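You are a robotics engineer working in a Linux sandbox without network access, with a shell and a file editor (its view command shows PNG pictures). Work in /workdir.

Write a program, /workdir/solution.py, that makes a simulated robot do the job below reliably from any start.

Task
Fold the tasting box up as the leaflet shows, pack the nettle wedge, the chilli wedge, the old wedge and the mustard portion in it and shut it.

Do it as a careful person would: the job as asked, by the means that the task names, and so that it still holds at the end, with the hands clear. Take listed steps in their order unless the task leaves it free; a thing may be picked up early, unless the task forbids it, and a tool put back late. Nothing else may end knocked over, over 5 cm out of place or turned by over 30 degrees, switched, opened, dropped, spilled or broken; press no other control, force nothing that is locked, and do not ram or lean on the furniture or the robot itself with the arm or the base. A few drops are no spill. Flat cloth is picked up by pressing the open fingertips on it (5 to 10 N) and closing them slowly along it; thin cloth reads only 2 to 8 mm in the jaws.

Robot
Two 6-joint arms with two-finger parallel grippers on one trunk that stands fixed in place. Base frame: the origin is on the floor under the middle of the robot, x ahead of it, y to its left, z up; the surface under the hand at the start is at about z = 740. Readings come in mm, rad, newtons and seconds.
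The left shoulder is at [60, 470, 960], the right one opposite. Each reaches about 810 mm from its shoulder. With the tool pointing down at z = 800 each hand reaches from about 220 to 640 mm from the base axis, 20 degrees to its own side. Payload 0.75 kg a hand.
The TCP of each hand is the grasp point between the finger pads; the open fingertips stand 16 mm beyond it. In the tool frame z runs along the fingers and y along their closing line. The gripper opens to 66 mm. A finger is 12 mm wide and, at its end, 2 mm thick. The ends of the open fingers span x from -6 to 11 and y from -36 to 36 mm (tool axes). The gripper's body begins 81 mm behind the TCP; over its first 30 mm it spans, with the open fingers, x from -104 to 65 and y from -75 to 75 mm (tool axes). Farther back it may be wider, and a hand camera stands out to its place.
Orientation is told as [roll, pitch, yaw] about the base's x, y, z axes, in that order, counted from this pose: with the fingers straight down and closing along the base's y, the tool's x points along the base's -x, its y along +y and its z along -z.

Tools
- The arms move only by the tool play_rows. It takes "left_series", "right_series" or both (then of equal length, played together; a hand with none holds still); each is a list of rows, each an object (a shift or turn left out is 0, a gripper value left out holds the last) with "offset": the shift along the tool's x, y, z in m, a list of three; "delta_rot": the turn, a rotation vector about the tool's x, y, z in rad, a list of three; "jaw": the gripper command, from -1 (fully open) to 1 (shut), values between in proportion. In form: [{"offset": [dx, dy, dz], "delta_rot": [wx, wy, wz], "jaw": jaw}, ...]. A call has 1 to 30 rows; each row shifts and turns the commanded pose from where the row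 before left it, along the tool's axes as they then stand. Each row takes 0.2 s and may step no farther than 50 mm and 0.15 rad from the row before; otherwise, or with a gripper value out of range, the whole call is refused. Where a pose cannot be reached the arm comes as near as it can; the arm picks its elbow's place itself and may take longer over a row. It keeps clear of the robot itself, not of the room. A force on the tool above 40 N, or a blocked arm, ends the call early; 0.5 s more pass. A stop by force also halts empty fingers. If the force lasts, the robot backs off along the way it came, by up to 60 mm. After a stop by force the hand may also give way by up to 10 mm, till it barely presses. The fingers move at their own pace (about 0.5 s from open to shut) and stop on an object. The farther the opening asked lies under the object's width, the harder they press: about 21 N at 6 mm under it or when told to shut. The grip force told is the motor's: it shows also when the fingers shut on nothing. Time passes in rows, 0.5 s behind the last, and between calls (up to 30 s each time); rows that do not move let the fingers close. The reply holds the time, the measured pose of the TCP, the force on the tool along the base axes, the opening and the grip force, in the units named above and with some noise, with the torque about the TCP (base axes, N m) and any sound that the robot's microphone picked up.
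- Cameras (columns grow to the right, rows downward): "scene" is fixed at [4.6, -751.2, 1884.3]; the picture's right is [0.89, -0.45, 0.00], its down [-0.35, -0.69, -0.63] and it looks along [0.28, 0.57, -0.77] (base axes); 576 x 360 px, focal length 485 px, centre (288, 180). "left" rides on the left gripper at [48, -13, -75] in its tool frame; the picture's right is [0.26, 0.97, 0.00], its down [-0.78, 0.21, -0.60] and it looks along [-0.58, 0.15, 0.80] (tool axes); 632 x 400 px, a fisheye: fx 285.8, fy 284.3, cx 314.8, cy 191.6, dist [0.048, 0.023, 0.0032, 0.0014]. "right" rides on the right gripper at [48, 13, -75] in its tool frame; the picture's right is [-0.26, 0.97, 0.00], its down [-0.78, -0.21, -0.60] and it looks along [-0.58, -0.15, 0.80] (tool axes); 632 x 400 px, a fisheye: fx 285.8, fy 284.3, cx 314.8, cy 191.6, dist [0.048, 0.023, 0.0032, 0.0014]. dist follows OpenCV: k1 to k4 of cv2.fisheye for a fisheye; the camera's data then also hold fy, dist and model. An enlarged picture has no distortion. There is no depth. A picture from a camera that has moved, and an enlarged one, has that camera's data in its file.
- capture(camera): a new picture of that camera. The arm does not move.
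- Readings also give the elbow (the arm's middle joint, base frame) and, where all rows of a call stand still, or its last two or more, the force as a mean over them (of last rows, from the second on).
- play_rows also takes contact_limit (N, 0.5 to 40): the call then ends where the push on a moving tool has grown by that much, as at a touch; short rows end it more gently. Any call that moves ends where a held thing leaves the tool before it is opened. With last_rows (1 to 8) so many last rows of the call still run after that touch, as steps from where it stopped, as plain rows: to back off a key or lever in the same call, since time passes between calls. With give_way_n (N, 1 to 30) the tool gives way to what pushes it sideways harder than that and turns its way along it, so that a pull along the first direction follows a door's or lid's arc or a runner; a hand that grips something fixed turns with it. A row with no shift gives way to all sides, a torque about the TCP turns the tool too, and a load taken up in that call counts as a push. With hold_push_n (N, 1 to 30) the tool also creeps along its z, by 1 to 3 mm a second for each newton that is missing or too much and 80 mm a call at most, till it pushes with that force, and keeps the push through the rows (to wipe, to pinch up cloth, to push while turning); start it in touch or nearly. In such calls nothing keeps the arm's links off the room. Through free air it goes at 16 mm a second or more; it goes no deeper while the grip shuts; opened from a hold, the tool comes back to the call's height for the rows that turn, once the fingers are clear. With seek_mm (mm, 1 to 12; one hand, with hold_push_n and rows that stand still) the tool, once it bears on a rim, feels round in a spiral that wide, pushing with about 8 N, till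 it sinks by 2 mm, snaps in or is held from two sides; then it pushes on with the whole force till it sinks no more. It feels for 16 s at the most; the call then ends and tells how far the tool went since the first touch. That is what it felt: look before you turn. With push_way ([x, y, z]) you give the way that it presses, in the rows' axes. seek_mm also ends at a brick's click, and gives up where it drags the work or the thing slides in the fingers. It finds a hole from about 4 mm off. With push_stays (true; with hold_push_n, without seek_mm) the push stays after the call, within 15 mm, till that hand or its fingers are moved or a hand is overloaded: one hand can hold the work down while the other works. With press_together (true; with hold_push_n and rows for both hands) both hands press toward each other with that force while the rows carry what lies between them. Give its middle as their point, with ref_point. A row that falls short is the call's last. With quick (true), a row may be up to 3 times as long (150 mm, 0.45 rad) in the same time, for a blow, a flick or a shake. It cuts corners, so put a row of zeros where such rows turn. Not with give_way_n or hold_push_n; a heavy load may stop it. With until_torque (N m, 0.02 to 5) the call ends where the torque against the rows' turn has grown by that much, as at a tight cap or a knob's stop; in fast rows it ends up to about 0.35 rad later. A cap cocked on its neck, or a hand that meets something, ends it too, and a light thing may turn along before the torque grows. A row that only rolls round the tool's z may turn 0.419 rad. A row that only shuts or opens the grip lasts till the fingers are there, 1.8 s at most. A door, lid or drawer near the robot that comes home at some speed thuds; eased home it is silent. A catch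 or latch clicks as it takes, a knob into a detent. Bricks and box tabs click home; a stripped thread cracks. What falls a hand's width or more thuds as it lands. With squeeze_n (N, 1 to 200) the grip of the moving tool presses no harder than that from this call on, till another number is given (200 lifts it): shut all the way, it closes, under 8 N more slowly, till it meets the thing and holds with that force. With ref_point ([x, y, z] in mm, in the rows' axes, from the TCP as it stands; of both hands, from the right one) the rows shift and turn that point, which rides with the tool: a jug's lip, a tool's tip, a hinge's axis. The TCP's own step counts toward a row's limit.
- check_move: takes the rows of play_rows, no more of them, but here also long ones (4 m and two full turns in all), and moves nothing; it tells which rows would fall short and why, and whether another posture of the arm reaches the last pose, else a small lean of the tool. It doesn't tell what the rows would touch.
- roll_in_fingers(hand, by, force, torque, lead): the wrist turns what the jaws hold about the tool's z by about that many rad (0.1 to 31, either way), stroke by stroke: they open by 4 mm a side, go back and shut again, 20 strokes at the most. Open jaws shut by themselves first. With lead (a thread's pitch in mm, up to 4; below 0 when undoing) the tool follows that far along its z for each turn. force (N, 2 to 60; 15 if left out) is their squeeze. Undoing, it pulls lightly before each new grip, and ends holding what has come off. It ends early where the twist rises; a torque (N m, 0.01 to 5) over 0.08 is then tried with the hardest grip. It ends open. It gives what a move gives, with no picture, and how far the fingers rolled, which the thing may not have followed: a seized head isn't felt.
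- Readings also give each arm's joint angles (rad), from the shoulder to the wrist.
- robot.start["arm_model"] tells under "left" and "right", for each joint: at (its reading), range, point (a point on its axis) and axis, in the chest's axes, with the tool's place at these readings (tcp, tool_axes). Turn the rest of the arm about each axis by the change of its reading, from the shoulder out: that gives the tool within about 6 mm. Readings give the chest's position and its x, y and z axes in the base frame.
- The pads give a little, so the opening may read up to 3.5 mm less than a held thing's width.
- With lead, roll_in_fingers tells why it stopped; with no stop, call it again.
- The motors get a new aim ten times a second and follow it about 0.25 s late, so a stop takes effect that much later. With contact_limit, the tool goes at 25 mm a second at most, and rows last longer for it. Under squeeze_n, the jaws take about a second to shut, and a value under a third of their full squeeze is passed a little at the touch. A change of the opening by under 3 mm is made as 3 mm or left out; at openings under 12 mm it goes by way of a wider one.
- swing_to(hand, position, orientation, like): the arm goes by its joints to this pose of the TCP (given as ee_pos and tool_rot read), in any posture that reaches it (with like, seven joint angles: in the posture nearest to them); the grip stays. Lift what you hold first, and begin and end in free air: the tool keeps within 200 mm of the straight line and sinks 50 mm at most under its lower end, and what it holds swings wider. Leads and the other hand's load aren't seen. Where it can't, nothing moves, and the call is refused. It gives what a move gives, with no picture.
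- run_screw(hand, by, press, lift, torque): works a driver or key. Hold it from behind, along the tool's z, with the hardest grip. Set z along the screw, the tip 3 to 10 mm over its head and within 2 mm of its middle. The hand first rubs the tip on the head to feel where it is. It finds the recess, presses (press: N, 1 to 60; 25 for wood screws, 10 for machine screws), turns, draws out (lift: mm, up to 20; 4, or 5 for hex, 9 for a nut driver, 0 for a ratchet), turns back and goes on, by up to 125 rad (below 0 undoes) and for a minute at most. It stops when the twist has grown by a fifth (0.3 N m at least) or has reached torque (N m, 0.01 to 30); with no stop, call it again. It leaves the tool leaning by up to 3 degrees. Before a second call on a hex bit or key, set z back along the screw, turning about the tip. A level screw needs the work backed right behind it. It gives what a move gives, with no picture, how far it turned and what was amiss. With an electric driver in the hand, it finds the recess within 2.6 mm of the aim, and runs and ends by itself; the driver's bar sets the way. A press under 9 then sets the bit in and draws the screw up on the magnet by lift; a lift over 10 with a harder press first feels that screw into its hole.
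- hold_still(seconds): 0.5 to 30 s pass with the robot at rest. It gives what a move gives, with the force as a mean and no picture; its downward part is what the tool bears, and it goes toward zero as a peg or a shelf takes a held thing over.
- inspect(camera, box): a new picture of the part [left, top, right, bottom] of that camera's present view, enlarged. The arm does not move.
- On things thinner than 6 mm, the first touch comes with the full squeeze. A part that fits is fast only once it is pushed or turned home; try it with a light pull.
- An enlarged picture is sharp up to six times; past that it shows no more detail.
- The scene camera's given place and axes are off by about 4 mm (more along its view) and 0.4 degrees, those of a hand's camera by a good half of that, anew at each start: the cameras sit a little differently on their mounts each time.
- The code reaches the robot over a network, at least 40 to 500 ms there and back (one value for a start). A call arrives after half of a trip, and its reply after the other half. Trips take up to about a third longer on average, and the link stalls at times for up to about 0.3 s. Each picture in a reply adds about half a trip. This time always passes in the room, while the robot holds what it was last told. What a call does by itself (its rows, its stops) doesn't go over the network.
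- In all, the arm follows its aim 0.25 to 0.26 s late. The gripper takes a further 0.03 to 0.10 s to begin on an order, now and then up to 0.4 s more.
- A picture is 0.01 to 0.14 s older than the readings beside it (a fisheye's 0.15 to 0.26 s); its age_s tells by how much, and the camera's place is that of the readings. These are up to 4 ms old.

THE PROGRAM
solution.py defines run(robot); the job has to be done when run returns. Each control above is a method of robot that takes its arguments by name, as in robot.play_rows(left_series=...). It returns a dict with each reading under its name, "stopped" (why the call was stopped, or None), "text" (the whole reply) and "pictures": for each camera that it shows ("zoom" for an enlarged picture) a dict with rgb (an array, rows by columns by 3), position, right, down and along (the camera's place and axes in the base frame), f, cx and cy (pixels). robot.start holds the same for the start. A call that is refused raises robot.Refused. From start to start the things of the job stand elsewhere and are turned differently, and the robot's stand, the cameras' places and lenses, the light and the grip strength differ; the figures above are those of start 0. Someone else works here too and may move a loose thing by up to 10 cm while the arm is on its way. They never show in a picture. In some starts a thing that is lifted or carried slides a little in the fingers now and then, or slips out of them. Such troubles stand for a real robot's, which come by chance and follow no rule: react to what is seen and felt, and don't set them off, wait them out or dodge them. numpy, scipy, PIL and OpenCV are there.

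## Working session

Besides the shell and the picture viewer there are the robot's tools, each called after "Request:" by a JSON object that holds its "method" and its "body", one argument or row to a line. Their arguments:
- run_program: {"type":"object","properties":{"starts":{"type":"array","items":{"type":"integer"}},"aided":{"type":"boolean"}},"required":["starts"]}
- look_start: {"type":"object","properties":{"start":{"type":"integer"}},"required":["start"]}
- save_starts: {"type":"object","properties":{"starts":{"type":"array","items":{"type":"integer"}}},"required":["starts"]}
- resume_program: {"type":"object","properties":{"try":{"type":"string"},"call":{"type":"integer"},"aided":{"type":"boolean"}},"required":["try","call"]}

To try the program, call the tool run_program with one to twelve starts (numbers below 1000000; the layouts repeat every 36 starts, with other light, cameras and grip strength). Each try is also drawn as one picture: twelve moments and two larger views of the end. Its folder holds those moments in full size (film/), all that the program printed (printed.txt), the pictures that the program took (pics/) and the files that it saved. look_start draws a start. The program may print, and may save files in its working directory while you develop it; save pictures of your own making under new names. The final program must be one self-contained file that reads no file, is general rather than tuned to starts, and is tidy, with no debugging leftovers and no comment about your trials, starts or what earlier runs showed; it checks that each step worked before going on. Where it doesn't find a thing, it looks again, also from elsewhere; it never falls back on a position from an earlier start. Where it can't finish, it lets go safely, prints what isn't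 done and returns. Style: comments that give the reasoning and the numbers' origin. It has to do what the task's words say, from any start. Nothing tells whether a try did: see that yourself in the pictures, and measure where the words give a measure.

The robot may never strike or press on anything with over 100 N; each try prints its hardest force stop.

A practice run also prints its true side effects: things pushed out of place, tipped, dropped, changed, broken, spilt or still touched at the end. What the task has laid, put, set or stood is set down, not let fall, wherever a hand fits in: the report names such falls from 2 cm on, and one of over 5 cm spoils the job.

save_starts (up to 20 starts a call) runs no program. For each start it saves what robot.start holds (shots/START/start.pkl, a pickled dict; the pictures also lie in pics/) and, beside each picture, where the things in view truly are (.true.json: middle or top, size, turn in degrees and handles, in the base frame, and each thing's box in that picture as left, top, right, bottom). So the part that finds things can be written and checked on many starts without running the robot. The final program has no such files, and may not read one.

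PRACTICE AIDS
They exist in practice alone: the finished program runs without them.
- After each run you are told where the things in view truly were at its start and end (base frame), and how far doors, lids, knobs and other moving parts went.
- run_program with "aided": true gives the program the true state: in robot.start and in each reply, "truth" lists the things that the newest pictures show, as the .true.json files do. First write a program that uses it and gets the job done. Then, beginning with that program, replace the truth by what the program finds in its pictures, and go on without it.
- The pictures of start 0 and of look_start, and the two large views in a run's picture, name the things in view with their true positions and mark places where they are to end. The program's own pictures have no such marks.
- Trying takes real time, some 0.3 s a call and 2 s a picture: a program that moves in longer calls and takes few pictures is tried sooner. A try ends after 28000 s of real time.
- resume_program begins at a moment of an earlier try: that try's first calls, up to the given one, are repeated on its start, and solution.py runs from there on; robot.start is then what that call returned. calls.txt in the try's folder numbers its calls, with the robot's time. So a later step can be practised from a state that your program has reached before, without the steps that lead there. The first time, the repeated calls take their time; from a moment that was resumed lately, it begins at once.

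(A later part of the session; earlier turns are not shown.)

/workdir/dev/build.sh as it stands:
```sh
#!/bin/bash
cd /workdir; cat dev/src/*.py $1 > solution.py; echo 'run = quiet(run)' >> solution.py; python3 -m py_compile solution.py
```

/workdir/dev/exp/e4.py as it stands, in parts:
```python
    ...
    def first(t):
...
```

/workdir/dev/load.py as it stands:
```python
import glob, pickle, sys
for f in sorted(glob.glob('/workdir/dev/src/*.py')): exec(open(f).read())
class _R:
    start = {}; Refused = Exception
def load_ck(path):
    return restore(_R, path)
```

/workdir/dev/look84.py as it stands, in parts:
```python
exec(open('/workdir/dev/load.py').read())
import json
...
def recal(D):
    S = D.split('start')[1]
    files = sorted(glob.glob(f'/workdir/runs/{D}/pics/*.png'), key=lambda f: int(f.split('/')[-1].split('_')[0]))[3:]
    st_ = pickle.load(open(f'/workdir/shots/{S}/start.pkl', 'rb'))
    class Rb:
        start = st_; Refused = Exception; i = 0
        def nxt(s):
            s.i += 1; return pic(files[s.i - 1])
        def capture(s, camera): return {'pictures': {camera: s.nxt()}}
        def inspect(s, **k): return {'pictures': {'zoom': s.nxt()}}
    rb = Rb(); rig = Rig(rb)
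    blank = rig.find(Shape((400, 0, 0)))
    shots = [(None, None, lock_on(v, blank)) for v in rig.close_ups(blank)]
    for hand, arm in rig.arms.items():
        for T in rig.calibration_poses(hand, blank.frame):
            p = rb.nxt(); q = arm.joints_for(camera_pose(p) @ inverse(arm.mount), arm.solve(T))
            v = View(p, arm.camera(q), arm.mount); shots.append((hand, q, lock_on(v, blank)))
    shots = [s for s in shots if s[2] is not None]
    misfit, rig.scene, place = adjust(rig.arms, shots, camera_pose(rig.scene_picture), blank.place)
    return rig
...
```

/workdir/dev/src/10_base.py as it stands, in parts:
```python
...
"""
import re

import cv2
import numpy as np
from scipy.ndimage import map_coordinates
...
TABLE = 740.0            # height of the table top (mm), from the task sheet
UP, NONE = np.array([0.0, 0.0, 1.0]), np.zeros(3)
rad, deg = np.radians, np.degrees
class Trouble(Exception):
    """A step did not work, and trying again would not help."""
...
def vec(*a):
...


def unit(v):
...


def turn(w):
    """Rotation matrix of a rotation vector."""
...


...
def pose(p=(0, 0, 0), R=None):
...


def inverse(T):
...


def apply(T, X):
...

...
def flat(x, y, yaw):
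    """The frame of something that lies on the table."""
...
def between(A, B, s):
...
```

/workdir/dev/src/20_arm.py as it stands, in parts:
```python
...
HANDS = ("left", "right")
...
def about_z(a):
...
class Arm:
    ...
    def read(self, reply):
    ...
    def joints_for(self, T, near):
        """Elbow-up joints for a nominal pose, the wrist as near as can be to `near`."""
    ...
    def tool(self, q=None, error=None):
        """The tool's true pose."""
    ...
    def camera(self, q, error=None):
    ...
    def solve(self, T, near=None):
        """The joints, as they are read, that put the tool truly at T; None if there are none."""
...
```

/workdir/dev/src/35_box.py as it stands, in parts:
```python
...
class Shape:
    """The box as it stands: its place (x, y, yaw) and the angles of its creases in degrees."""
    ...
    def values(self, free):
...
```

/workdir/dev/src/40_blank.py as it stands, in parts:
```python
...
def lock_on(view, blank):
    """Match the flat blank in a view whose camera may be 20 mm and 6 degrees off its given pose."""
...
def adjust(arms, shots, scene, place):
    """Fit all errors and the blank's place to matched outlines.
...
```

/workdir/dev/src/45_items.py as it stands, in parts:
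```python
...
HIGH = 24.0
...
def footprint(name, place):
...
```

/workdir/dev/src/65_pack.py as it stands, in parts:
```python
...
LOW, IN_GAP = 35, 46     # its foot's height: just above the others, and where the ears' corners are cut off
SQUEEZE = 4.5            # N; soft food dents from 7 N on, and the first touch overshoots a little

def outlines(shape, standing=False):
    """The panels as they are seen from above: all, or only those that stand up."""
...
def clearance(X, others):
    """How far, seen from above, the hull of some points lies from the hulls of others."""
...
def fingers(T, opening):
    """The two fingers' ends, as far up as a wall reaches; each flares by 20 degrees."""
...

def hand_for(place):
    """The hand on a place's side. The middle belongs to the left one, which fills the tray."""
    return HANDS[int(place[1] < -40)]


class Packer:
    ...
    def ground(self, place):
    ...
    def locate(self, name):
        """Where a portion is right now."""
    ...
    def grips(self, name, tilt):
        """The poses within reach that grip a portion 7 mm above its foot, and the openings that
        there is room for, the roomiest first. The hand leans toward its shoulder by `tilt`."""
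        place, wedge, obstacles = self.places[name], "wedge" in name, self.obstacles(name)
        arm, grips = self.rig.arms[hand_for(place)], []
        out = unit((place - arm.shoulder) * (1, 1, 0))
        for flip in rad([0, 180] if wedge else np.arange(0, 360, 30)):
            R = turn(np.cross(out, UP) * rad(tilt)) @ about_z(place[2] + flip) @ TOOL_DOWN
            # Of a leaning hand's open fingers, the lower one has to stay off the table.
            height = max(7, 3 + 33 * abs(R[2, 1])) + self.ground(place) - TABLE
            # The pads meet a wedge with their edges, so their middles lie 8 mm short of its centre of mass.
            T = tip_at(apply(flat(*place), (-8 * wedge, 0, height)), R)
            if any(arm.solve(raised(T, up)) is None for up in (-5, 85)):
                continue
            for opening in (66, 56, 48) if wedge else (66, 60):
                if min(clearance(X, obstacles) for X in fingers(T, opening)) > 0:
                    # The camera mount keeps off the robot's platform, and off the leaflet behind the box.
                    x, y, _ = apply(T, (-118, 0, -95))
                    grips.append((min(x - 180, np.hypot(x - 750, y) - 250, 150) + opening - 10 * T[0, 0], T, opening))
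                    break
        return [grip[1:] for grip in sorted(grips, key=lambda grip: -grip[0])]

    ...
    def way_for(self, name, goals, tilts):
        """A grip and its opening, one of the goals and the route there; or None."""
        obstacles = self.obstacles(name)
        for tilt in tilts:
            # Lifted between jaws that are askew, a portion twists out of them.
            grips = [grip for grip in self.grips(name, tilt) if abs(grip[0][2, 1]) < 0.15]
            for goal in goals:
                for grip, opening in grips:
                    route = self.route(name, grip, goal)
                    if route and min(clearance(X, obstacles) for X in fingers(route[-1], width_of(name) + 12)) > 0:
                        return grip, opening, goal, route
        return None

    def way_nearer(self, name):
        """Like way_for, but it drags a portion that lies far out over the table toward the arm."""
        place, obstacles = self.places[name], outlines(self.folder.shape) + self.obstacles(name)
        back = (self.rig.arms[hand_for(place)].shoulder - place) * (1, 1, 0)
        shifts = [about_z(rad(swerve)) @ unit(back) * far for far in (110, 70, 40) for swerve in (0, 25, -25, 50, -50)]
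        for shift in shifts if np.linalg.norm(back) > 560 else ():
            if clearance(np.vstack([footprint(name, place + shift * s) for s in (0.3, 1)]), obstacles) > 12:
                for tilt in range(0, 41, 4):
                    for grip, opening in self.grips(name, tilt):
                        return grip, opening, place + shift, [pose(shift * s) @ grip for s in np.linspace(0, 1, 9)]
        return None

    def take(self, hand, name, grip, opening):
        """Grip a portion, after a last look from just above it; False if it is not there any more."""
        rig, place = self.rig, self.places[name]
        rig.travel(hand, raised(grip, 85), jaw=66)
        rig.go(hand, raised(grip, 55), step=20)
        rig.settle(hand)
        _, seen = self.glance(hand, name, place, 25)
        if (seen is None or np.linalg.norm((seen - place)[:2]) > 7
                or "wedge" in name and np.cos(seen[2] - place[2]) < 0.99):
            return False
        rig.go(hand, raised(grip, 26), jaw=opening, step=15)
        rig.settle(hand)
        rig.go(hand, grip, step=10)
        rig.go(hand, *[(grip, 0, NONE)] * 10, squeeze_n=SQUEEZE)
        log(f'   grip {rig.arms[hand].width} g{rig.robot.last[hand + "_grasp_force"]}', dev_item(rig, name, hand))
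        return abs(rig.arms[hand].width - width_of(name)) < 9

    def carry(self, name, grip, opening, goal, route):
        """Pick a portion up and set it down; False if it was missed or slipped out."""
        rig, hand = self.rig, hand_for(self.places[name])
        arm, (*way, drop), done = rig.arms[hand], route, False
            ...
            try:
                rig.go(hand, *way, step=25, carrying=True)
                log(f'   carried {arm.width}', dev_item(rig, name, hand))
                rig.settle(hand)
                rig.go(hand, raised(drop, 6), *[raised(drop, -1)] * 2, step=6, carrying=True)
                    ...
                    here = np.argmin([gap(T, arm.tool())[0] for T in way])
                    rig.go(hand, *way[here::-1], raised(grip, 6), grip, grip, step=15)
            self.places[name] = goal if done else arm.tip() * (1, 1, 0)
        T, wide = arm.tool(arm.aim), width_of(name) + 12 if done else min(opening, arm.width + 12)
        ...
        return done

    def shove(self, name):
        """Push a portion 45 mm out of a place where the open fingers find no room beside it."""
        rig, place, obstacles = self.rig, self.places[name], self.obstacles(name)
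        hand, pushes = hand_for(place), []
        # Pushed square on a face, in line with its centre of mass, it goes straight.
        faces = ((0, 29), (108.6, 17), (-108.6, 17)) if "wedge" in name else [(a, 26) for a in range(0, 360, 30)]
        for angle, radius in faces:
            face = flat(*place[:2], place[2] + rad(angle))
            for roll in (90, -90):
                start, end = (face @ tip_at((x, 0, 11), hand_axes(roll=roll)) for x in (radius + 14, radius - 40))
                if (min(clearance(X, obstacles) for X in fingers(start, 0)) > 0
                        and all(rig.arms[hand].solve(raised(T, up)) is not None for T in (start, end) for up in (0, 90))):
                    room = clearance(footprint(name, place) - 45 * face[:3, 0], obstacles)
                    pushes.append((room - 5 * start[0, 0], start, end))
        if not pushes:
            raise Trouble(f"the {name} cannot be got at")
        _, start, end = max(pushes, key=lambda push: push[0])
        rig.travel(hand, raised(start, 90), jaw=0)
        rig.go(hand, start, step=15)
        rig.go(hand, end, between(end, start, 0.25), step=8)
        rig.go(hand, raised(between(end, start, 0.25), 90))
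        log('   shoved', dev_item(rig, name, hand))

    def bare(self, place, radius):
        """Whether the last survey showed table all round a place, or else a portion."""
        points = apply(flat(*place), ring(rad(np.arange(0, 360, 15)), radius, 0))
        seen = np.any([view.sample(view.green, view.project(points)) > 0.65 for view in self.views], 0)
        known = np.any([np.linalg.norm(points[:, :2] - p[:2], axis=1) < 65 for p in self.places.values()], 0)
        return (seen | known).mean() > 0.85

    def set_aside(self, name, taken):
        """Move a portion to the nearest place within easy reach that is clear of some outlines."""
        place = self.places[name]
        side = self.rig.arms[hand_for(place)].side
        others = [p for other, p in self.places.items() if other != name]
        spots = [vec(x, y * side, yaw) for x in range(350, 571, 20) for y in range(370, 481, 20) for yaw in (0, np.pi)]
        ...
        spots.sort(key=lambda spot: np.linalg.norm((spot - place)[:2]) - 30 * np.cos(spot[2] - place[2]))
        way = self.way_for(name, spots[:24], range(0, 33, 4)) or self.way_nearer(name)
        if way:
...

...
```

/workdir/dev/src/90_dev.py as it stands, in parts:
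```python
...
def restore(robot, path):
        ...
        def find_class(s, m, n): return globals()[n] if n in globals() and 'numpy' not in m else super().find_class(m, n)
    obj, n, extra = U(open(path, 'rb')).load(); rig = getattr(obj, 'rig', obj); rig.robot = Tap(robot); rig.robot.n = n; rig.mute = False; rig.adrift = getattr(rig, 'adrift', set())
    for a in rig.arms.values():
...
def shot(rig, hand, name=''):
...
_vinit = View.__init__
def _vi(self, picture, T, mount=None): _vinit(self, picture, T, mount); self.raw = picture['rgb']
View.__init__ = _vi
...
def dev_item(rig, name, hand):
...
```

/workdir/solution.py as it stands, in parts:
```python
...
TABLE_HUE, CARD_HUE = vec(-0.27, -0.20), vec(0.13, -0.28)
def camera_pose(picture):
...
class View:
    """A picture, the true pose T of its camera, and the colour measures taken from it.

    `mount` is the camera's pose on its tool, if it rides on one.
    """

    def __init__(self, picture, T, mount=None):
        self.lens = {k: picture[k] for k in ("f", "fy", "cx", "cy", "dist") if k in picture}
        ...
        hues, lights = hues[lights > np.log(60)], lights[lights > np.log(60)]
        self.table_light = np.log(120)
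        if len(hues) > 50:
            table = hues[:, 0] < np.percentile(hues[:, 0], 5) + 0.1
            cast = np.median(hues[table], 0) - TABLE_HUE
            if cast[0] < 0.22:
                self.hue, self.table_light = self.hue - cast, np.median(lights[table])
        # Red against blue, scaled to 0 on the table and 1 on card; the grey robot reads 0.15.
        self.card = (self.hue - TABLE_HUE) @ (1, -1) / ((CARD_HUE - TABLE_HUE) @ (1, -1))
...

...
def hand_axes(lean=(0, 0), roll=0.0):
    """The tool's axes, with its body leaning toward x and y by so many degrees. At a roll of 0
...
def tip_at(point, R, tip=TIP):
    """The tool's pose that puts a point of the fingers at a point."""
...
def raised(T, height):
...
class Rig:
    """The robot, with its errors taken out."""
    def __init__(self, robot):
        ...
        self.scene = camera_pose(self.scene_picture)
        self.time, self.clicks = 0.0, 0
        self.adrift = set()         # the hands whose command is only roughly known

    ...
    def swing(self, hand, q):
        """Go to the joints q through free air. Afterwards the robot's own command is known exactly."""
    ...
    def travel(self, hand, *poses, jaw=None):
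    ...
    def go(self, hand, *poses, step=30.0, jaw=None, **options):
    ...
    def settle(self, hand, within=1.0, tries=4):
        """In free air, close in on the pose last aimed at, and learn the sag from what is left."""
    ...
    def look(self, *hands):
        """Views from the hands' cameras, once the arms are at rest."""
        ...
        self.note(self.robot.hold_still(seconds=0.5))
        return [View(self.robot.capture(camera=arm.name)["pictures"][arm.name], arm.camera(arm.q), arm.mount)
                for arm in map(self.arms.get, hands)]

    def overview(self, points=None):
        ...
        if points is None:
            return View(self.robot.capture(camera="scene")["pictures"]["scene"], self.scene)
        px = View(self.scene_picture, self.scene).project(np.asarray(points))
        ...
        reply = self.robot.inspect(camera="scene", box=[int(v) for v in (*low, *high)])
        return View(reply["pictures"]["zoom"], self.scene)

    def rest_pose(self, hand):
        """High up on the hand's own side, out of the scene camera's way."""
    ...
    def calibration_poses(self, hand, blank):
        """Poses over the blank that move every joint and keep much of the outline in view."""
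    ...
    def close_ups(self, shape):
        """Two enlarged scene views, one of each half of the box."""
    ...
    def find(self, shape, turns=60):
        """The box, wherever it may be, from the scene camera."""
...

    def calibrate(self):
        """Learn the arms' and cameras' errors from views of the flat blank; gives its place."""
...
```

```bash
cd /workdir; cut -c1-220 runs/099_start84/log.txt
```

```text
cal 20 [13.  9. 28. 40. 18. 23. 32. 17. 20. 14. 18. 24. 30. 21. 16. 20. 21. 19. 26. 28.] [array([-0.7, -0.1, -0.1,  3.4,  1.9,  0.4, -0.5, -2. , -0.7,  0.4,  0.1, -0.2, -1.1, -1.3,  1.1, -0. , -0.1, -0.1]), array([ 0.5, 
CHECKPOINT cal call 84
   look old wedge [ 626. -409.] [(0.7, 'old', [626.0, -410.0, 127.0])]
GOAL [ 560.  -460.     1.7] tilt [0] [-0.6  0.8  0. ] [ 4.4 59.3 49.7  1.3 69.2 60.1]
   look old wedge [ 626.5 -410. ] [(0.6, 'old', [628.0, -408.0, 125.0])]
   grip 33.8 g6.0 tip [ 627.9 -417.2  742.4] true [633.0, -423.0, 752.0] y126.0 t0
   carried 33.8 tip [ 561.4 -468.9  780.8] true [565.0, -475.0, 791.0] y99.0 t1
   put tip [ 561.5 -468.1  839.7] true [564.0, -475.0, 752.0] y99.0 t0
DONE True
   look old wedge [ 560. -460.] [(0.74, 'old', [558.0, -460.0, 99.0])]
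GOAL [ 670.  -345.     1.8] tilt [8] [-0.2  1.  -0. ] [-0.9 39.2 90.5  1.5 40.4 82.1]
   look old wedge [ 557.5 -460. ] [(0.63, 'old', [558.0, -460.0, 100.0])]
   grip 35.1 g2.9 tip [ 557.7 -468.3  744.6] true [561.0, -475.0, 752.0] y100.0 t2
   call 111 play_rows [] stopped in row 4 (right hand): the held thing left the tool; the commanded pose is now the measured one
   lost stopped in row 4 (right hand): the held thing left the tool; the commanded pose is now the measured one 0.0
   put tip [ 540.3 -468.4  838. ] true [561.0, -472.0, 752.0] y98.0 t0
DONE False
   look old wedge [ 538.9 -468. ] [(0.64, 'old', [555.0, -457.0, 98.0])]
GOAL [ 560.  -460.     1.7] tilt [0] [-0.1  1.   0. ] [-0.5 43.3 81.9  1.2 52.9 84.2]
   look old wedge [ 555.4 -457. ] [(0.6, 'old', [556.0, -458.0, 98.0])]
   grip 34.6 g3.4 tip [ 553.1 -464.7  744. ] true [557.0, -472.0, 752.0] y98.0 t0
   carried 34.3 tip [ 559.9 -465.5  780.8] true [564.0, -472.0, 789.0] y101.0 t1
   put tip [ 562.8 -468.2  840. ] true [566.0, -475.0, 752.0] y101.0 t0
DONE True
   look old wedge [ 560. -460.] [(0.7, 'old', [560.0, -460.0, 101.0])]
GOAL [ 670.  -345.     1.8] tilt [8] [-0.2  1.  -0. ] [-1.  39.6 89.8  1.5 40.8 80. ]
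   look old wedge [ 559.5 -460.5] [(0.6, 'old', [560.0, -461.0, 101.0])]
   grip 34.8 g3.6 tip [ 560.2 -469.1  746.4] true [563.0, -475.0, 752.0] y102.0 t1
   call 142 play_rows [] stopped in row 4 (right hand): the held thing left the tool; the commanded pose is now the measured one
   lost stopped in row 4 (right hand): the held thing left the tool; the commanded pose is now the measured one 0.0
   put tip [ 530.3 -468.8  839. ] true [562.0, -472.0, 752.0] y101.0 t0
DONE False
   look old wedge [ 530.2 -468.4] [(0.61, 'old', [555.0, -458.0, 102.0])]
GOAL [ 560.  -460.     1.7] tilt [0] [-0.2  1.   0. ] [-0.6 43.4 81.7  1.2 53.  79.6]
   look old wedge [ 555.2 -458.4] [(0.6, 'old', [557.0, -458.0, 100.0])]
   grip 34.8 g3.5 tip [ 554.  -464.8  743.7] true [558.0, -472.0, 752.0] y102.0 t0
   carried 34.8 tip [ 559.4 -465.6  781.7] true [564.0, -473.0, 790.0] y100.0 t0
   put tip [ 563.  -468.   839.2] true [566.0, -475.0, 752.0] y102.0 t0
DONE True
   look old wedge [ 560. -460.] [(0.71, 'old', [560.0, -460.0, 103.0])]
GOAL [ 670.  -345.     1.8] tilt [8] [-0.2  1.  -0. ] [-1.  39.6 89.7  1.5 40.8 78.5]
   look old wedge [ 559.5 -460.5] [(0.61, 'old', [560.0, -460.0, 101.0])]
   grip 35.4 g4.9 tip [ 559.3 -467.7  745.8] true [563.0, -475.0, 752.0] y104.0 t1
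   carried 33.5 tip [ 671.  -352.8  782.6] true [674.0, -359.0, 787.0] y103.0 t7
   put tip [ 673.  -353.   839.7] true [675.0, -359.0, 752.0] y103.0 t0
DONE True
   look old wedge [ 670. -345.] [(0.74, 'old', [668.0, -344.0, 103.0])]
GOAL [ 560.  -460.     1.7] tilt [8] [-0.2  1.  -0. ] [10.  64.5 39.6  1.4 66.1 89.6]
   look old wedge [ 667.5 -344. ] [(0.65, 'old', [670.0, -344.0, 103.0])]
   grip 35.4 g2.9 tip [ 666.7 -352.6  741.8] true [670.0, -359.0, 752.0] y103.0 t0
   call 196 play_rows [] stopped in row 4 (right hand): the held thing left the tool; the commanded pose is now the measured one
   lost stopped in row 4 (right hand): the held thing left the tool; the commanded pose is now the measured one 0.0
   put tip [ 669.3 -351.4  837.4] true [671.0, -356.0, 752.0] y101.0 t0
DONE False
   look old wedge [ 669.4 -351.4] [(0.66, 'old', [664.0, -341.0, 101.0])]
GOAL [ 560.  -360.     1.7] tilt [8] [-0.2  1.   0. ] [10.3 63.3 42.   1.4 64.9 91.4]
   look old wedge [ 663.9 -341.4] [(0.66, 'old', [665.0, -340.0, 101.0])]
   grip 35.1 g3.5 tip [ 662.5 -349.2  742.7] true [666.0, -356.0, 752.0] y102.0 t1
   call 210 play_rows [] stopped in row 3 (right hand): the held thing left the tool; the commanded pose is now the measured one
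   lost stopped in row 3 (right hand): the held thing left the tool; the commanded pose is now the measured one 0.0
   put tip [ 665.6 -348.4  840.1] true [667.0, -352.0, 752.0] y99.0 t0
DONE False
   look old wedge [ 666.8 -347.3] [(0.68, 'old', [660.0, -337.0, 99.0])]
GOAL [ 560.  -460.     1.7] tilt [8] [-0.2  1.   0. ] [10.7 62.2 44.2  1.4 63.8 93.9]
   look old wedge [ 660.3 -337.3] [(0.66, 'old', [661.0, -336.0, 100.0])]
   grip 35.1 g3.5 tip [ 658.2 -345.4  742.6] true [662.0, -352.0, 752.0] y100.0 t1
   call 224 play_rows [] stopped in row 4 (right hand): the held thing left the tool; the commanded pose is now the measured one
   lost stopped in row 4 (right hand): the held thing left the tool; the commanded pose is now the measured one 0.0
   put tip [ 663.  -344.3  838.2] true [664.0, -348.0, 752.0] y98.0 t0
DONE False
```

```bash
cd /workdir; cat > dev/exp/e51.py <<'E'
def run(robot):
    job, _ = restore(robot, '/workdir/runs/099_start84/ck_cal.pkl'); rig, pk = job.rig, job.packer
    name, hand = 'old wedge', 'right'; arm = rig.arms[hand]
    def home():
        for _ in range(3):
            p = pk.locate(name)
            if np.linalg.norm(p[:2] - (560, -460)) < 30 and abs(deg(p[2]) - 95) < 12: return
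            way = pk.way_for(name, [vec(560, -460, rad(95))], [0])
            pk.carry(name, *way)
    for tilt, rows, rise in [(8, 10, 8), (8, 10, 8), (8, 20, 8), (8, 20, 8), (8, 1, 8), (16, 10, 12), (16, 20, 12), (16, 30, 12), (24, 20, 16), (24, 30, 16), (8, 10, 8), (16, 20, 12), (24, 30, 16)]:
        home()
        grip, opening = pk.grips(name, tilt)[0]
        print('TRY', tilt, rows, rise, 'askew', round(grip[2, 1], 2))
        if not pk.take(hand, name, grip, opening): print('not taken')
        try:
            for i in range(0, rows, 10):
                rig.go(hand, *[raised(grip, rise * (k + 1) / rows) for k in range(i, min(rows, i + 10))], carrying=True)
                print('   slow', arm.width, rig.robot.last['right_grasp_force'], dev_item(rig, name, hand))
            rig.go(hand, raised(grip, 30), step=20, carrying=True)
            rig.go(hand, pose((-30, 0, 30)) @ grip, raised(grip, 30), step=25, carrying=True)
            print('   HELD', arm.width, rig.robot.last['right_grasp_force'], dev_item(rig, name, hand))
            rig.go(hand, raised(grip, 6), grip, grip, step=6, carrying=True)
        except Trouble as why:
            print('   LOST', arm.width, dev_item(rig, name, hand))
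        T = arm.tool(arm.aim)
        rig.go(hand, *[(T, 56, NONE)] * 5, (raised(T, TABLE + 115 - T[2, 3]), 56, NONE), step=15, squeeze_n=200)
E
dev/build.sh dev/exp/e51.py
```

```text
(no output)
```

Request:
{"method": "resume_program", "body": {
  "try": "099_start84",
  "call": 84,
  "aided": true
}}

```text
start 84: the program ran to its end; ended at 622 s after 270 calls; force stops 0; side effects: none; picture: runs/100_start84/film.png
truly, at the start (base frame, mm): tasting box middle [476.0, 30.0, 741.0], turned -176.0 degrees; nettle wedge middle [631.0, 374.0, 752.0], turned 144.0 degrees; tasting box inside top [476.0, 28.0, 743.0], turned -176.0 degrees; chilli wedge middle [477.0, 384.0, 752.0], turned 13.0 degrees; old wedge middle [637.0, -422.0, 752.0], turned 125.0 degrees; mustard portion middle [459.0, -405.0, 752.0], turned -174.0 degrees; tasting box right front ear middle [349.0, 143.0, 741.0], turned to -0.0 degrees (shut 90.0, open 0.0); tasting box right side middle [358.0, 21.0, 741.0], turned to 0.0 degrees (shut 90.0, open 0.0); tasting box right back ear middle [367.0, -101.0, 741.0], turned to 0.0 degrees (shut 90.0, open 0.0); tasting box front wall middle [466.0, 153.0, 741.0], turned to -0.0 degrees (shut 90.0, open 0.0); tasting box wall top middle [464.0, 182.0, 741.0], turned to -0.0 degrees (shut 90.0, open 0.0); tasting box inner wall middle [462.0, 212.0, 741.0], turned to -0.0 degrees (shut 90.0, open 0.0); tasting box right lid wing middle [386.0, -222.0, 741.0], turned to 0.0 degrees (shut 90.0, open 0.0); tasting box back wall middle [485.0, -93.0, 741.0], turned to -0.0 degrees (shut 90.0, open 0.0); tasting box lid middle [494.0, -211.0, 741.0], turned to 0.0 degrees (shut 90.0, open 0.0); tasting box left front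 ear middle [584.0, 161.0, 741.0], turned to -0.0 degrees (shut 90.0, open 0.0)
truly, at the end (base frame, mm): tasting box middle [476.0, 30.0, 741.0], turned -176.0 degrees; nettle wedge middle [631.0, 374.0, 752.0], turned 144.0 degrees; tasting box inside top [476.0, 28.0, 743.0], turned -176.0 degrees; chilli wedge middle [477.0, 384.0, 752.0], turned 13.0 degrees; old wedge middle [594.0, -459.0, 752.0], turned 96.0 degrees; mustard portion middle [459.0, -405.0, 752.0], turned -174.0 degrees; tasting box lid flap middle [502.0, -324.0, 741.0], turned to 0.0 degrees (shut 90.0, open 0.0); tasting box lid middle [494.0, -211.0, 741.0], turned to 0.0 degrees (shut 90.0, open 0.0); tasting box left lid wing middle [601.0, -206.0, 741.0], turned to 0.0 degrees (shut 90.0, open 0.0); tasting box right lid wing middle [386.0, -222.0, 741.0], turned to 0.0 degrees (shut 90.0, open 0.0); tasting box inner wall middle [462.0, 212.0, 741.0], turned to -0.0 degrees (shut 90.0, open 0.0); tasting box wall top middle [464.0, 182.0, 741.0], turned to -0.0 degrees (shut 90.0, open 0.0); tasting box right front ear middle [349.0, 143.0, 741.0], turned to -0.0 degrees (shut 90.0, open 0.0); tasting box front wall middle [466.0, 153.0, 741.0], turned to -0.0 degrees (shut 90.0, open 0.0); ring weight middle [565.0, -832.0, 750.0], turned -90.0 degrees; ring weight middle [655.0, -832.0, 750.0], turned -90.0 degrees
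truly, parts that move: tasting box right front ear turns from 90 (shut) to 0 (open) degrees: -0 at the start, -0 to -0 on the way, -0 at the end; tasting box right side turns from 90 (shut) to 0 (open) degrees: 0 at the start, 0 to 0 on the way, 0 at the end; tasting box right back ear turns from 90 (shut) to 0 (open) degrees: 0 at the start, 0 to 0 on the way, 0 at the end; tasting box front wall turns from 90 (shut) to 0 (open) degrees: -0 at the start, -0 to -0 on the way, -0 at the end; tasting box wall top turns from 90 (shut) to 0 (open) degrees: -0 at the start, -0 to -0 on the way, -0 at the end; tasting box inner wall turns from 90 (shut) to 0 (open) degrees: -0 at the start, -0 to -0 on the way, -0 at the end; tasting box right lid wing turns from 90 (shut) to 0 (open) degrees: 0 at the start, 0 to 0 on the way, 0 at the end; tasting box back wall turns from 90 (shut) to 0 (open) degrees: -0 at the start, -0 to -0 on the way, -0 at the end
   slow 0.0 2.5 tip [ 557.3 -462.3  771.2] true [579.0, -462.0, 752.0] y93.0 t0
   HELD 0.0 2.8 tip [ 557.2 -462.2  785. ] true [579.0, -462.0, 752.0] y93.0 t0
```

```bash
cd /workdir; d=$(ls -d runs/* | tail -1); echo $d; grep -v look $d/log.txt | cut -c1-130
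```

```text
runs/100_start84
   grip 33.5 g6.2 tip [ 629.9 -417.1  744.8] true [635.0, -423.0, 752.0] y125.0 t0
   carried 33.5 tip [ 560.9 -468.1  781.5] true [564.0, -474.0, 789.0] y94.0 t1
   put tip [ 562.2 -469.1  839.6] true [564.0, -474.0, 752.0] y94.0 t0
TRY 8 10 8 askew 0.14
   grip 34.8 g3.8 tip [ 558.2 -467.3  745.3] true [561.0, -473.0, 752.0] y95.0 t1
   slow 32.9 4.2 tip [ 555.7 -467.6  751.5] true [558.0, -472.0, 757.0] y92.0 t6
   HELD 32.9 4.6 tip [ 558.5 -468.1  777. ] true [561.0, -473.0, 783.0] y92.0 t7
TRY 8 10 8 askew 0.14
   grip 34.8 g3.5 tip [ 553.8 -467.1  744.8] true [557.0, -472.0, 752.0] y95.0 t0
   slow 32.7 3.9 tip [ 553.5 -467.6  752.9] true [556.0, -472.0, 759.0] y92.0 t6
   HELD 32.7 3.3 tip [ 555.2 -467.8  776.3] true [558.0, -472.0, 782.0] y92.0 t6
TRY 8 20 8 askew 0.14
   grip 34.6 g2.7 tip [ 550.5 -466.6  745.6] true [554.0, -472.0, 752.0] y96.0 t2
   slow 32.7 3.2 tip [ 548.7 -466.4  748.1] true [552.0, -471.0, 754.0] y94.0 t6
   slow 32.7 2.8 tip [ 548.5 -466.7  751. ] true [551.0, -471.0, 757.0] y94.0 t6
   HELD 32.7 2.9 tip [ 551.1 -467.2  775.5] true [554.0, -472.0, 782.0] y94.0 t7
TRY 8 20 8 askew 0.14
   grip 35.1 g3.5 tip [ 549.1 -464.1  745.2] true [552.0, -470.0, 752.0] y95.0 t1
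   slow 33.2 3.3 tip [ 548.7 -464.9  748.6] true [552.0, -470.0, 755.0] y93.0 t6
   slow 33.2 3.5 tip [ 548.4 -465.   752.1] true [551.0, -470.0, 758.0] y93.0 t6
   HELD 33.2 3.7 tip [ 549.5 -465.3  776.1] true [552.0, -470.0, 782.0] y93.0 t6
TRY 8 1 8 askew 0.14
   grip 35.1 g4.2 tip [ 545.3 -463.6  745.7] true [549.0, -470.0, 752.0] y96.0 t1
   slow 32.9 3.7 tip [ 546.4 -464.1  755.1] true [549.0, -468.0, 757.0] y93.0 t7
   HELD 32.9 3.1 tip [ 545.5 -464.5  775.7] true [549.0, -469.0, 778.0] y93.0 t7
TRY 16 10 12 askew 0.28
   grip 35.9 g4.9 tip [ 545.1 -461.9  750.1] true [547.0, -466.0, 752.0] y93.0 t1
   slow 30.8 3.7 tip [ 543.2 -461.5  761.8] true [546.0, -463.0, 761.0] y87.0 t14
   HELD 30.8 4.3 tip [ 544.6 -462.1  780.6] true [548.0, -464.0, 780.0] y87.0 t15
TRY 16 20 12 askew 0.28
   grip 35.9 g4.4 tip [ 542.6 -455.7  749.8] true [545.0, -460.0, 752.0] y96.0 t1
   slow 32.4 3.6 tip [ 541.8 -457.1  755.5] true [544.0, -459.0, 755.0] y91.0 t10
   slow 30.5 2.7 tip [ 541.1 -456.8  760.6] true [544.0, -458.0, 760.0] y92.0 t14
   HELD 30.5 3.1 tip [ 542.  -458.2  780.4] true [545.0, -459.0, 780.0] y91.0 t15
TRY 16 30 12 askew 0.27
   grip 37.0 g3.2 tip [ 539.5 -448.3  750.1] true [543.0, -454.0, 752.0] y99.0 t1
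   slow 33.5 3.1 tip [ 538.2 -448.5  754.9] true [541.0, -452.0, 754.0] y95.0 t8
   slow 32.7 3.8 tip [ 537.7 -448.5  757.5] true [540.0, -452.0, 756.0] y94.0 t10
   slow 32.7 4.1 tip [ 536.4 -448.5  760. ] true [539.0, -452.0, 759.0] y94.0 t9
   call 228 play_rows [] stopped in row 1 (right hand): the held thing left the tool; the commanded pose is now the measured one
   LOST 0.0 tip [ 539.3 -448.4  783.8] true [543.0, -452.0, 752.0] y94.0 t0
   grip 33.8 g4.1 tip [ 535.6 -446.4  745.3] true [539.0, -452.0, 752.0] y94.0 t0
   carried 33.8 tip [ 559.6 -468.1  782.2] true [563.0, -474.0, 789.0] y95.0 t0
   put tip [ 562.  -468.3  838.8] true [565.0, -474.0, 752.0] y95.0 t0
TRY 24 20 16 askew 0.41
   grip 35.6 g3.5 tip [ 559.9 -467.9  754.6] true [564.0, -472.0, 752.0] y98.0 t0
   call 260 play_rows [] stopped in row 5 (right hand): the held thing left the tool; the commanded pose is now the measured one
   LOST 10.8 tip [ 560.9 -468.4  760.6] true [574.0, -467.0, 752.0] y95.0 t0
TRY 24 30 16 askew 0.41
   grip 33.2 g4.5 tip [ 571.7 -461.4  755.5] true [577.0, -467.0, 752.0] y93.0 t0
   slow 7.3 5.5 tip [ 570.3 -461.9  761. ] true [586.0, -465.0, 752.0] y90.0 t0
   slow 0.0 17.1 tip [ 569.4 -461.   765. ] true [590.0, -464.0, 752.0] y91.0 t0
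   slow 0.0 17.6 tip [ 568.  -460.9  769.7] true [590.0, -464.0, 752.0] y91.0 t0
   HELD 0.0 17.2 tip [ 570.8 -461.1  785. ] true [590.0, -464.0, 752.0] y91.0 t0
   grip 33.2 g5.7 tip [ 586.9 -457.9  743.2] true [591.0, -463.0, 752.0] y90.0 t0
   carried 33.2 tip [ 559.9 -467.7  780.4] true [564.0, -473.0, 789.0] y96.0 t0
   put tip [ 561.7 -469.7  838.7] true [565.0, -475.0, 752.0] y97.0 t0
TRY 8 10 8 askew 0.14
   grip 32.9 g4.1 tip [ 559.3 -471.6  746.4] true [562.0, -475.0, 752.0] y96.0 t1
   slow 31.3 5.2 tip [ 558.7 -471.8  753.6] true [561.0, -474.0, 758.0] y94.0 t6
   HELD 31.3 5.4 tip [ 560.7 -472.4  777.9] true [563.0, -475.0, 783.0] y94.0 t7
TRY 16 20 12 askew 0.27
   grip 36.7 g2.6 tip [ 556.9 -466.5  751. ] true [559.0, -473.0, 752.0] y95.0 t1
   slow 33.2 3.4 tip [ 555.5 -466.8  756.9] true [557.0, -470.0, 755.0] y91.0 t9
   slow 31.3 4.0 tip [ 555.6 -466.6  761.6] true [558.0, -469.0, 761.0] y90.0 t15
   HELD 31.3 3.5 tip [ 556.3 -466.7  781.3] true [559.0, -469.0, 781.0] y90.0 t15
TRY 24 30 16 askew 0.41
   grip 34.3 g4.0 tip [ 558.1 -460.5  755.7] true [563.0, -467.0, 752.0] y96.0 t0
   slow 0.0 2.7 tip [ 558.2 -462.4  762.7] true [579.0, -462.0, 752.0] y93.0 t0
   slow 0.0 2.6 tip [ 557.8 -461.   766.3] true [579.0, -462.0, 752.0] y93.0 t0
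   slow 0.0 2.5 tip [ 557.3 -462.3  771.2] true [579.0, -462.0, 752.0] y93.0 t0
   HELD 0.0 2.8 tip [ 557.2 -462.2  785. ] true [579.0, -462.0, 752.0] y93.0 t0
```

```bash
cd /workdir; cp -r dev/src dev/old/src_097; grep -n 'View(' dev/src/*.py; python3 - <<'E'
import re, glob
def sub(f, a, b):
    f, = glob.glob(f'/workdir/dev/src/{f}*'); s = open(f).read(); assert s.count(a) == 1, (f, a, s.count(a)); open(f, 'w').write(s.replace(a, b))
sub('30', '''    `mount` is the camera's pose on its tool, if it rides on one.
    """

    def __init__(self, picture, T, mount=None):''', '''    `mount` is the camera's pose on its tool, if it rides on one. `usual` is the camera's colour
    cast and the table's brightness in a picture that showed plenty of table.
    """

    def __init__(self, picture, T, mount=None, usual=None):''')
sub('30', '''        self.table_light = np.log(120)
        if len(hues) > 50:
            table = hues[:, 0] < np.percentile(hues[:, 0], 5) + 0.1
            cast = np.median(hues[table], 0) - TABLE_HUE
            if cast[0] < 0.22:
                self.hue, self.table_light = self.hue - cast, np.median(lights[table])
''', '''        self.cast, self.table_light = usual or (np.zeros(2), np.log(120))
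        if len(hues) > 50:
            table = hues[:, 0] < np.percentile(hues[:, 0], 5) + 0.1
            cast = np.median(hues[table], 0) - TABLE_HUE
            # If card fills the view, the cast comes out 0.4 too red.
            if usual is None or cast[0] < self.cast[0] + 0.17:
                self.cast, self.table_light = cast, np.median(lights[table])
        self.hue = self.hue - self.cast
''')
sub('50', '''        self.time, self.clicks = 0.0, 0
''', '''        views = {name: View(picture, camera_pose(picture)) for name, picture in robot.start["pictures"].items()}
        self.usual = {name: (view.cast, view.table_light) for name, view in views.items()}
        self.time, self.clicks = 0.0, 0
''')
sub('50', '''        return [View(self.robot.capture(camera=arm.name)["pictures"][arm.name], arm.camera(arm.q), arm.mount)
                for arm in map(self.arms.get, hands)]''', '''        return [View(self.robot.capture(camera=arm.name)["pictures"][arm.name], arm.camera(arm.q),
                     arm.mount, self.usual[arm.name]) for arm in map(self.arms.get, hands)]''')
sub('50', '''            return View(self.robot.capture(camera="scene")["pictures"]["scene"], self.scene)''',
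 '''            return View(self.robot.capture(camera="scene")["pictures"]["scene"], self.scene, usual=self.usual["scene"])''')
sub('50', '''View(reply["pictures"]["zoom"], self.scene)''', '''View(reply["pictures"]["zoom"], self.scene, usual=self.usual["scene"])''')
f, = glob.glob('/workdir/dev/src/50*'); s = open(f).read()
s = s[:s.index('    def calibrate(self):')] + '''    def learn_errors(self, views, blank):
        """Fit the errors to (hand, joints, view) of the blank; gives the blank, or None if too few
        views fit. Those that were too far off to be matched get their chance in a second round."""
        given = camera_pose(self.scene_picture)
        for _ in range(2):
            shots = [(hand, q, lock_on(view, blank)) for hand, q, view in views]
            shots = [shot for shot in shots if shot[2] is not None]
            if shots:
                misfit, _, place = adjust(self.arms, shots, given, blank.place)
                shots = [shot for shot, pixels in zip(shots, misfit) if pixels < 0.8]
            if not shots:
                return None
            _, self.scene, place = adjust(self.arms, shots, given, place)
            log('cal', len(shots), np.round(np.array(misfit) * 100), [np.round(a.error, 1) for a in self.arms.values()])
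            blank = Shape(place)
            for hand, q, view in views:
                view.T = self.arms[hand].camera(q) if hand else self.scene
        return blank if all(sum(shot[0] == hand for shot in shots) >= 5 for hand in HANDS) else None

    def calibrate(self):
        """Learn the arms' and cameras' errors from views of the flat blank; gives its place."""
        for hand in HANDS:
            self.swing(hand, self.arms[hand].solve(self.rest_pose(hand)))
        for _ in range(3):
            self.scene = camera_pose(self.scene_picture)
            for arm in self.arms.values():
                arm.error = np.zeros(18)
            blank = self.find(Shape((400, 0, 0)))
            views = [(None, None, view) for view in self.close_ups(blank)]
            for hand, arm in self.arms.items():
                for T in self.calibration_poses(hand, blank.frame):
                    self.travel(hand, T)
                    view, = self.look(hand)
                    views.append((hand, arm.q, view))
                self.travel(hand, self.rest_pose(hand))
            blank = self.learn_errors(views, blank)
            # The views only belong together if nobody has moved the blank meanwhile.
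            if blank and np.abs((self.find(blank).place - blank.place) * (1, 1, 300)).max() < 2:
                return blank
        raise Trouble("the arms could not be calibrated on the blank")
'''
open(f, 'w').write(s)
sub('90', '''def _vi(self, picture, T, mount=None): _vinit(self, picture, T, mount); self.raw''', '''def _vi(self, picture, T, mount=None, usual=None): _vinit(self, picture, T, mount, usual); self.raw''')
sub('90', '''rig.adrift = getattr(rig, 'adrift', set())''', '''rig.adrift = getattr(rig, 'adrift', set()); rig.usual = getattr(rig, 'usual', dict.fromkeys(('left', 'right', 'scene'), (vec(0.05, 0), np.log(120))))''')

# packing
f, = glob.glob('/workdir/dev/src/65*'); s = open(f).read()
a, b = s.index('    def way_nearer'), s.index('    def take(')
s = s[:a] + s[b:]
a, b = s.index('    def shove('), s.index('    def bare(')
s = s[:a] + '''    def shove(self, name):
        """Push a portion 45 mm with the shut fingers: out of a place where the open ones find no
        room beside it, or toward the arm if it lies too far out for a square grip."""
        rig, place, obstacles = self.rig, self.places[name], self.obstacles(name)
        hand, pushes = hand_for(place), []
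        arm = rig.arms[hand]
        out = unit((place - arm.shoulder) * (1, 1, 0))
        # Pushed square on a face, in line with its centre of mass, it goes straight.
        faces = ((0, 29), (108.6, 17), (-108.6, 17)) if "wedge" in name else [(a, 26) for a in range(0, 360, 30)]
        for (angle, radius), roll in product(faces, (90, -90)):
            face = raised(flat(*place[:2], place[2] + rad(angle)), self.ground(place) - TABLE)
            shift = -45 * face[:3, 0]
            for tilt in range(0, 45, 4):
                R = turn(np.cross(out, UP) * rad(tilt)) @ face[:3, :3] @ hand_axes(roll=roll)
                # The fingers reach 12 mm down its side; as they flare and lean, they meet its top edge first.
                touch = radius + 2 + 12 * max(0, np.tan(rad(20) + np.arcsin(R[:, 2] @ face[:3, 0])))
                start, end = (tip_at(apply(face, (x, 0, HIGH - 12)), R) for x in (touch + 9, touch - 45))
                if all(arm.solve(raised(T, up)) is not None for T in (start, end) for up in (0, 90)):
                    if min(clearance(X, obstacles) for X in fingers(start, 0)) > 0:
                        room = min(clearance(footprint(name, place) + shift, obstacles), 40)
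                        too_far = max(np.linalg.norm((place + shift - arm.shoulder)[:2]) - UPRIGHT_REACH, 0)
                        pushes.append((room - too_far + mount_room(start) / 20, start, end, shift))
                    break
        if not pushes:
            raise Trouble(f"the {name} cannot be got at")
        _, start, end, shift = max(pushes, key=lambda push: push[0])
        rig.travel(hand, raised(start, 90), jaw=0)
        rig.go(hand, raised(start, 25), step=20)
        rig.settle(hand)
        rig.go(hand, start, end, between(end, start, 0.25), step=6)
        rig.go(hand, raised(between(end, start, 0.25), 90))
        self.places[name] = place + shift
        log('   shoved', dev_item(rig, name, hand))

''' + s[b:]
open(f, 'w').write(s)
sub('65', '''                    # The camera mount keeps off the robot's platform, and off the leaflet behind the box.
                    x, y, _ = apply(T, (-118, 0, -95))
                    grips.append((min(x - 180, np.hypot(x - 750, y) - 250, 150) + opening - 10 * T[0, 0], T, opening))
''', '''                    grips.append((mount_room(T) + opening, T, opening))
''')
sub('65', '''def hand_for(place):''', '''def mount_room(T):
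    """How well the camera mount keeps off the robot's platform, and off the leaflet behind the box."""
    x, y, _ = apply(T, (-118, 0, -95))
    return min(x - 180, np.hypot(x - 750, y) - 250, 150) - 10 * T[0, 0]


def hand_for(place):''')
sub('65', '''SQUEEZE = 4.5 ''', '''UPRIGHT_REACH = 570      # from the shoulder, seen from above, for a hand that points straight down
SQUEEZE = 4.5 ''')
sub('65', '''            # Lifted between jaws that are askew, a portion twists out of them.
''', '''            # Lifted between jaws that are askew by over 8 degrees, a portion may twist out of them.
''')
sub('65', '''            try:
                rig.go(hand, *way, step=25, carrying=True)
''', '''            try:
                # It settles between the pads as it leaves the ground, and so light a grip follows slowly.
                rig.go(hand, *[raised(grip, up) for up in range(1, 11)], *way, step=25, carrying=True)
''')
sub('65', '''                    rig.go(hand, *way[here::-1], raised(grip, 6), grip, grip, step=15)
''', '''                    with suppress(Stopped):
                        rig.go(hand, *way[:here][::-1], raised(grip, 6), grip, grip, step=15, carrying=True)
''')
sub('65', '''way = self.way_for(name, spots[:24], range(0, 33, 4)) or self.way_nearer(name)''', '''way = self.way_for(name, spots[:24], range(0, 41, 4))''')
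sub('10', '''import re
''', '''import re
from contextlib import suppress
from itertools import product
''')
E
cat > dev/cal98.py <<'E'
exec(open('/workdir/dev/load.py').read())
import json, time
from PIL import Image
def pic(f):
    p = json.load(open(f[:-3] + 'json')); p['rgb'] = np.array(Image.open(f).convert('RGB')); return p
log = lambda *a: print('    ', a[:2], int(max(a[2])))
for D in sys.argv[1:]:
    S = D.split('start')[1]
    files = sorted(glob.glob(f'/workdir/runs/{D}/pics/*.png'), key=lambda f: int(f.split('/')[-1].split('_')[0]))[3:]
    st_ = pickle.load(open(f'/workdir/shots/{S}/start.pkl', 'rb'))
    class Rb:
        start = st_; Refused = Exception; i = 0
        def nxt(s):
            s.i += 1; return pic(files[s.i - 1])
        def capture(s, camera): return {'pictures': {camera: s.nxt()}}
        def inspect(s, **k): return {'pictures': {'zoom': s.nxt()}}
    rb = Rb(); rig = Rig(rb)
    blank = rig.find(Shape((400, 0, 0)))
    views = [(None, None, v) for v in rig.close_ups(blank)]
    for hand, arm in rig.arms.items():
        for T in rig.calibration_poses(hand, blank.frame):
            p = rb.nxt(); q = arm.joints_for(camera_pose(p) @ inverse(arm.mount), arm.solve(T))
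            views.append((hand, q, View(p, arm.camera(q), arm.mount, rig.usual[hand])))
    t = time.time(); b = rig.learn_errors(views, blank); t = time.time() - t
    b2 = rig.find(b)
    print(D, 'usual', {k: (np.round(v[0], 2).tolist(), round(float(np.exp(v[1])))) for k, v in rig.usual.items()}, 'place', b.place * (1, 1, 57.3), 'diff', np.round((b2.place - b.place) * (1, 1, 300), 2), f'{t:.0f}s', flush=True)
E
ls shots | tr '\n' ' '; python3 dev/cal98.py 097_start85 094_start73 097_start84 094_start77
```

```text
dev/src/50_robot.py:170:        return [View(self.robot.capture(camera=arm.name)["pictures"][arm.name], arm.camera(arm.q), arm.mount)
dev/src/50_robot.py:176:            return View(self.robot.capture(camera="scene")["pictures"]["scene"], self.scene)
dev/src/50_robot.py:177:        px = View(self.scene_picture, self.scene).project(np.asarray(points))
dev/src/50_robot.py:182:        return View(reply["pictures"]["zoom"], self.scene)
0 1 10 11 12 13 14 15 16 17 18 19 2 20 21 22 23 24 25 26 27 28 29 3 30 31 32 33 34 35 4 48 5 53 56 58 6 63 64 65 66 67 68 69 7 70 71 72 73 74 75 76 77 78 8 84 85 9      ('cal', 20) 40
     ('cal', 20) 40
097_start85 usual {'scene': ([0.05, -0.03], 129), 'right': ([0.09, -0.05], 141), 'left': ([0.23, -0.1], 166)} place [412.3  57.5   2.1] diff [0.  0.1 0. ] 12s
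     ('cal', 17) 28
     ('cal', 20) 29
094_start73 usual {'scene': ([-0.01, 0.01], 119), 'right': ([-0.0, 0.05], 144), 'left': ([0.03, -0.01], 146)} place [382.2 -12.8 -35.3] diff [0. 0. 0.] 9s
     ('cal', 20) 27
     ('cal', 20) 26
097_start84 usual {'scene': ([0.08, -0.07], 109), 'right': ([0.08, -0.03], 141), 'left': ([0.07, -0.02], 130)} place [470.9  30.9   4.4] diff [-0.  0.  0.] 12s
     ('cal', 20) 28
     ('cal', 20) 28
094_start77 usual {'scene': ([0.02, 0.03], 143), 'right': ([0.01, 0.07], 176), 'left': ([0.04, 0.07], 160)} place [405.6 104.8 -18.6] diff [ 0.1  0.  -0. ] 12s
```

```bash
cd /workdir; cat > dev/t98.py <<'E'
exec(open('/workdir/dev/load.py').read())
rows = []
for f in sorted(glob.glob('/workdir/shots/*/start.pkl')):
    st_ = pickle.load(open(f, 'rb'))
    rows.append([np.r_[v.cast, np.exp(v.table_light)] for v in (View(p, camera_pose(p)) for p in (st_['pictures'][k] for k in ('scene', 'left', 'right')))])
rows = np.array(rows); np.set_printoptions(precision=2)
print(rows.min(0), rows.max(0), rows.mean(0), rows.std(0), sep='\n')
E
python3 dev/t98.py
cat > dev/exp/e52.py <<'E'
def run(robot):
    job, _ = restore(robot, '/workdir/runs/099_start84/ck_cal.pkl'); rig, pk = job.rig, job.packer
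    name, hand = 'old wedge', 'right'; arm = rig.arms[hand]; rig.watch = True
    def to(goal, tilts):
        for _ in range(4):
            p = pk.locate(name)
            if np.linalg.norm((p - goal)[:2]) < 10 and np.cos(p[2] - goal[2]) > 0.98: return
            way = pk.way_for(name, [goal], tilts)
            if way: pk.carry(name, *way)
            else: pk.set_aside(name, outlines(job.box.shape))
    def push_out(goal):
        # push it radially outward with the fingertips, as a mover would
        while True:
            p = pk.locate(name); out = unit((p - arm.shoulder) * (1, 1, 0)); r = np.linalg.norm((p - arm.shoulder)[:2])
            if r > goal - 6: return
            far = min(35, goal - r)
            for tilt in range(12, 50, 4):
                R = turn(np.cross(out, UP) * rad(tilt)) @ about_z(np.arctan2(out[1], out[0])) @ hand_axes(roll=0)
                a, b = (tip_at(vec(*p[:2], TABLE + 10) + out * d, R) for d in (-45, -21 + far))
                if all(arm.solve(raised(T, u)) is not None for T in (a, b) for u in (0, 70)): break
            rig.travel(hand, raised(a, 70), jaw=22); rig.go(hand, a, b, a, step=8); rig.go(hand, raised(a, 70))
    for r, y, yaw in ((660, -400, 97), (685, -400, 97), (700, -470, -90), (690, -400, 55), (720, -430, 0)):
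        to(vec(590, y, rad(yaw)), [0, 4])
        push_out(r)
        print('=== START', r, pk.places[name] * (1, 1, 57.3))
        for i in range(6):
            p = pk.locate(name); print('  at', p * (1, 1, 57.3), np.linalg.norm((p - arm.shoulder)[:2]).round())
            if np.linalg.norm((p - arm.shoulder)[:2]) < 570: break
            pk.set_aside(name, outlines(job.box.shape))
E
dev/build.sh dev/exp/e52.py
```

```text
[[ -0.08  -0.1   99.58]
 [ -0.11  -0.1  119.9 ]
 [ -0.15  -0.1  106.39]]
[[  0.16   0.07 148.08]
 [  0.23   0.1  185.21]
 [  0.09   0.13 194.02]]
[[  0.01  -0.01 124.74]
 [  0.02   0.01 147.51]
 [  0.02   0.01 147.3 ]]
[[ 0.04  0.04 11.33]
 [ 0.05  0.04 16.38]
 [ 0.04  0.04 18.26]]
```

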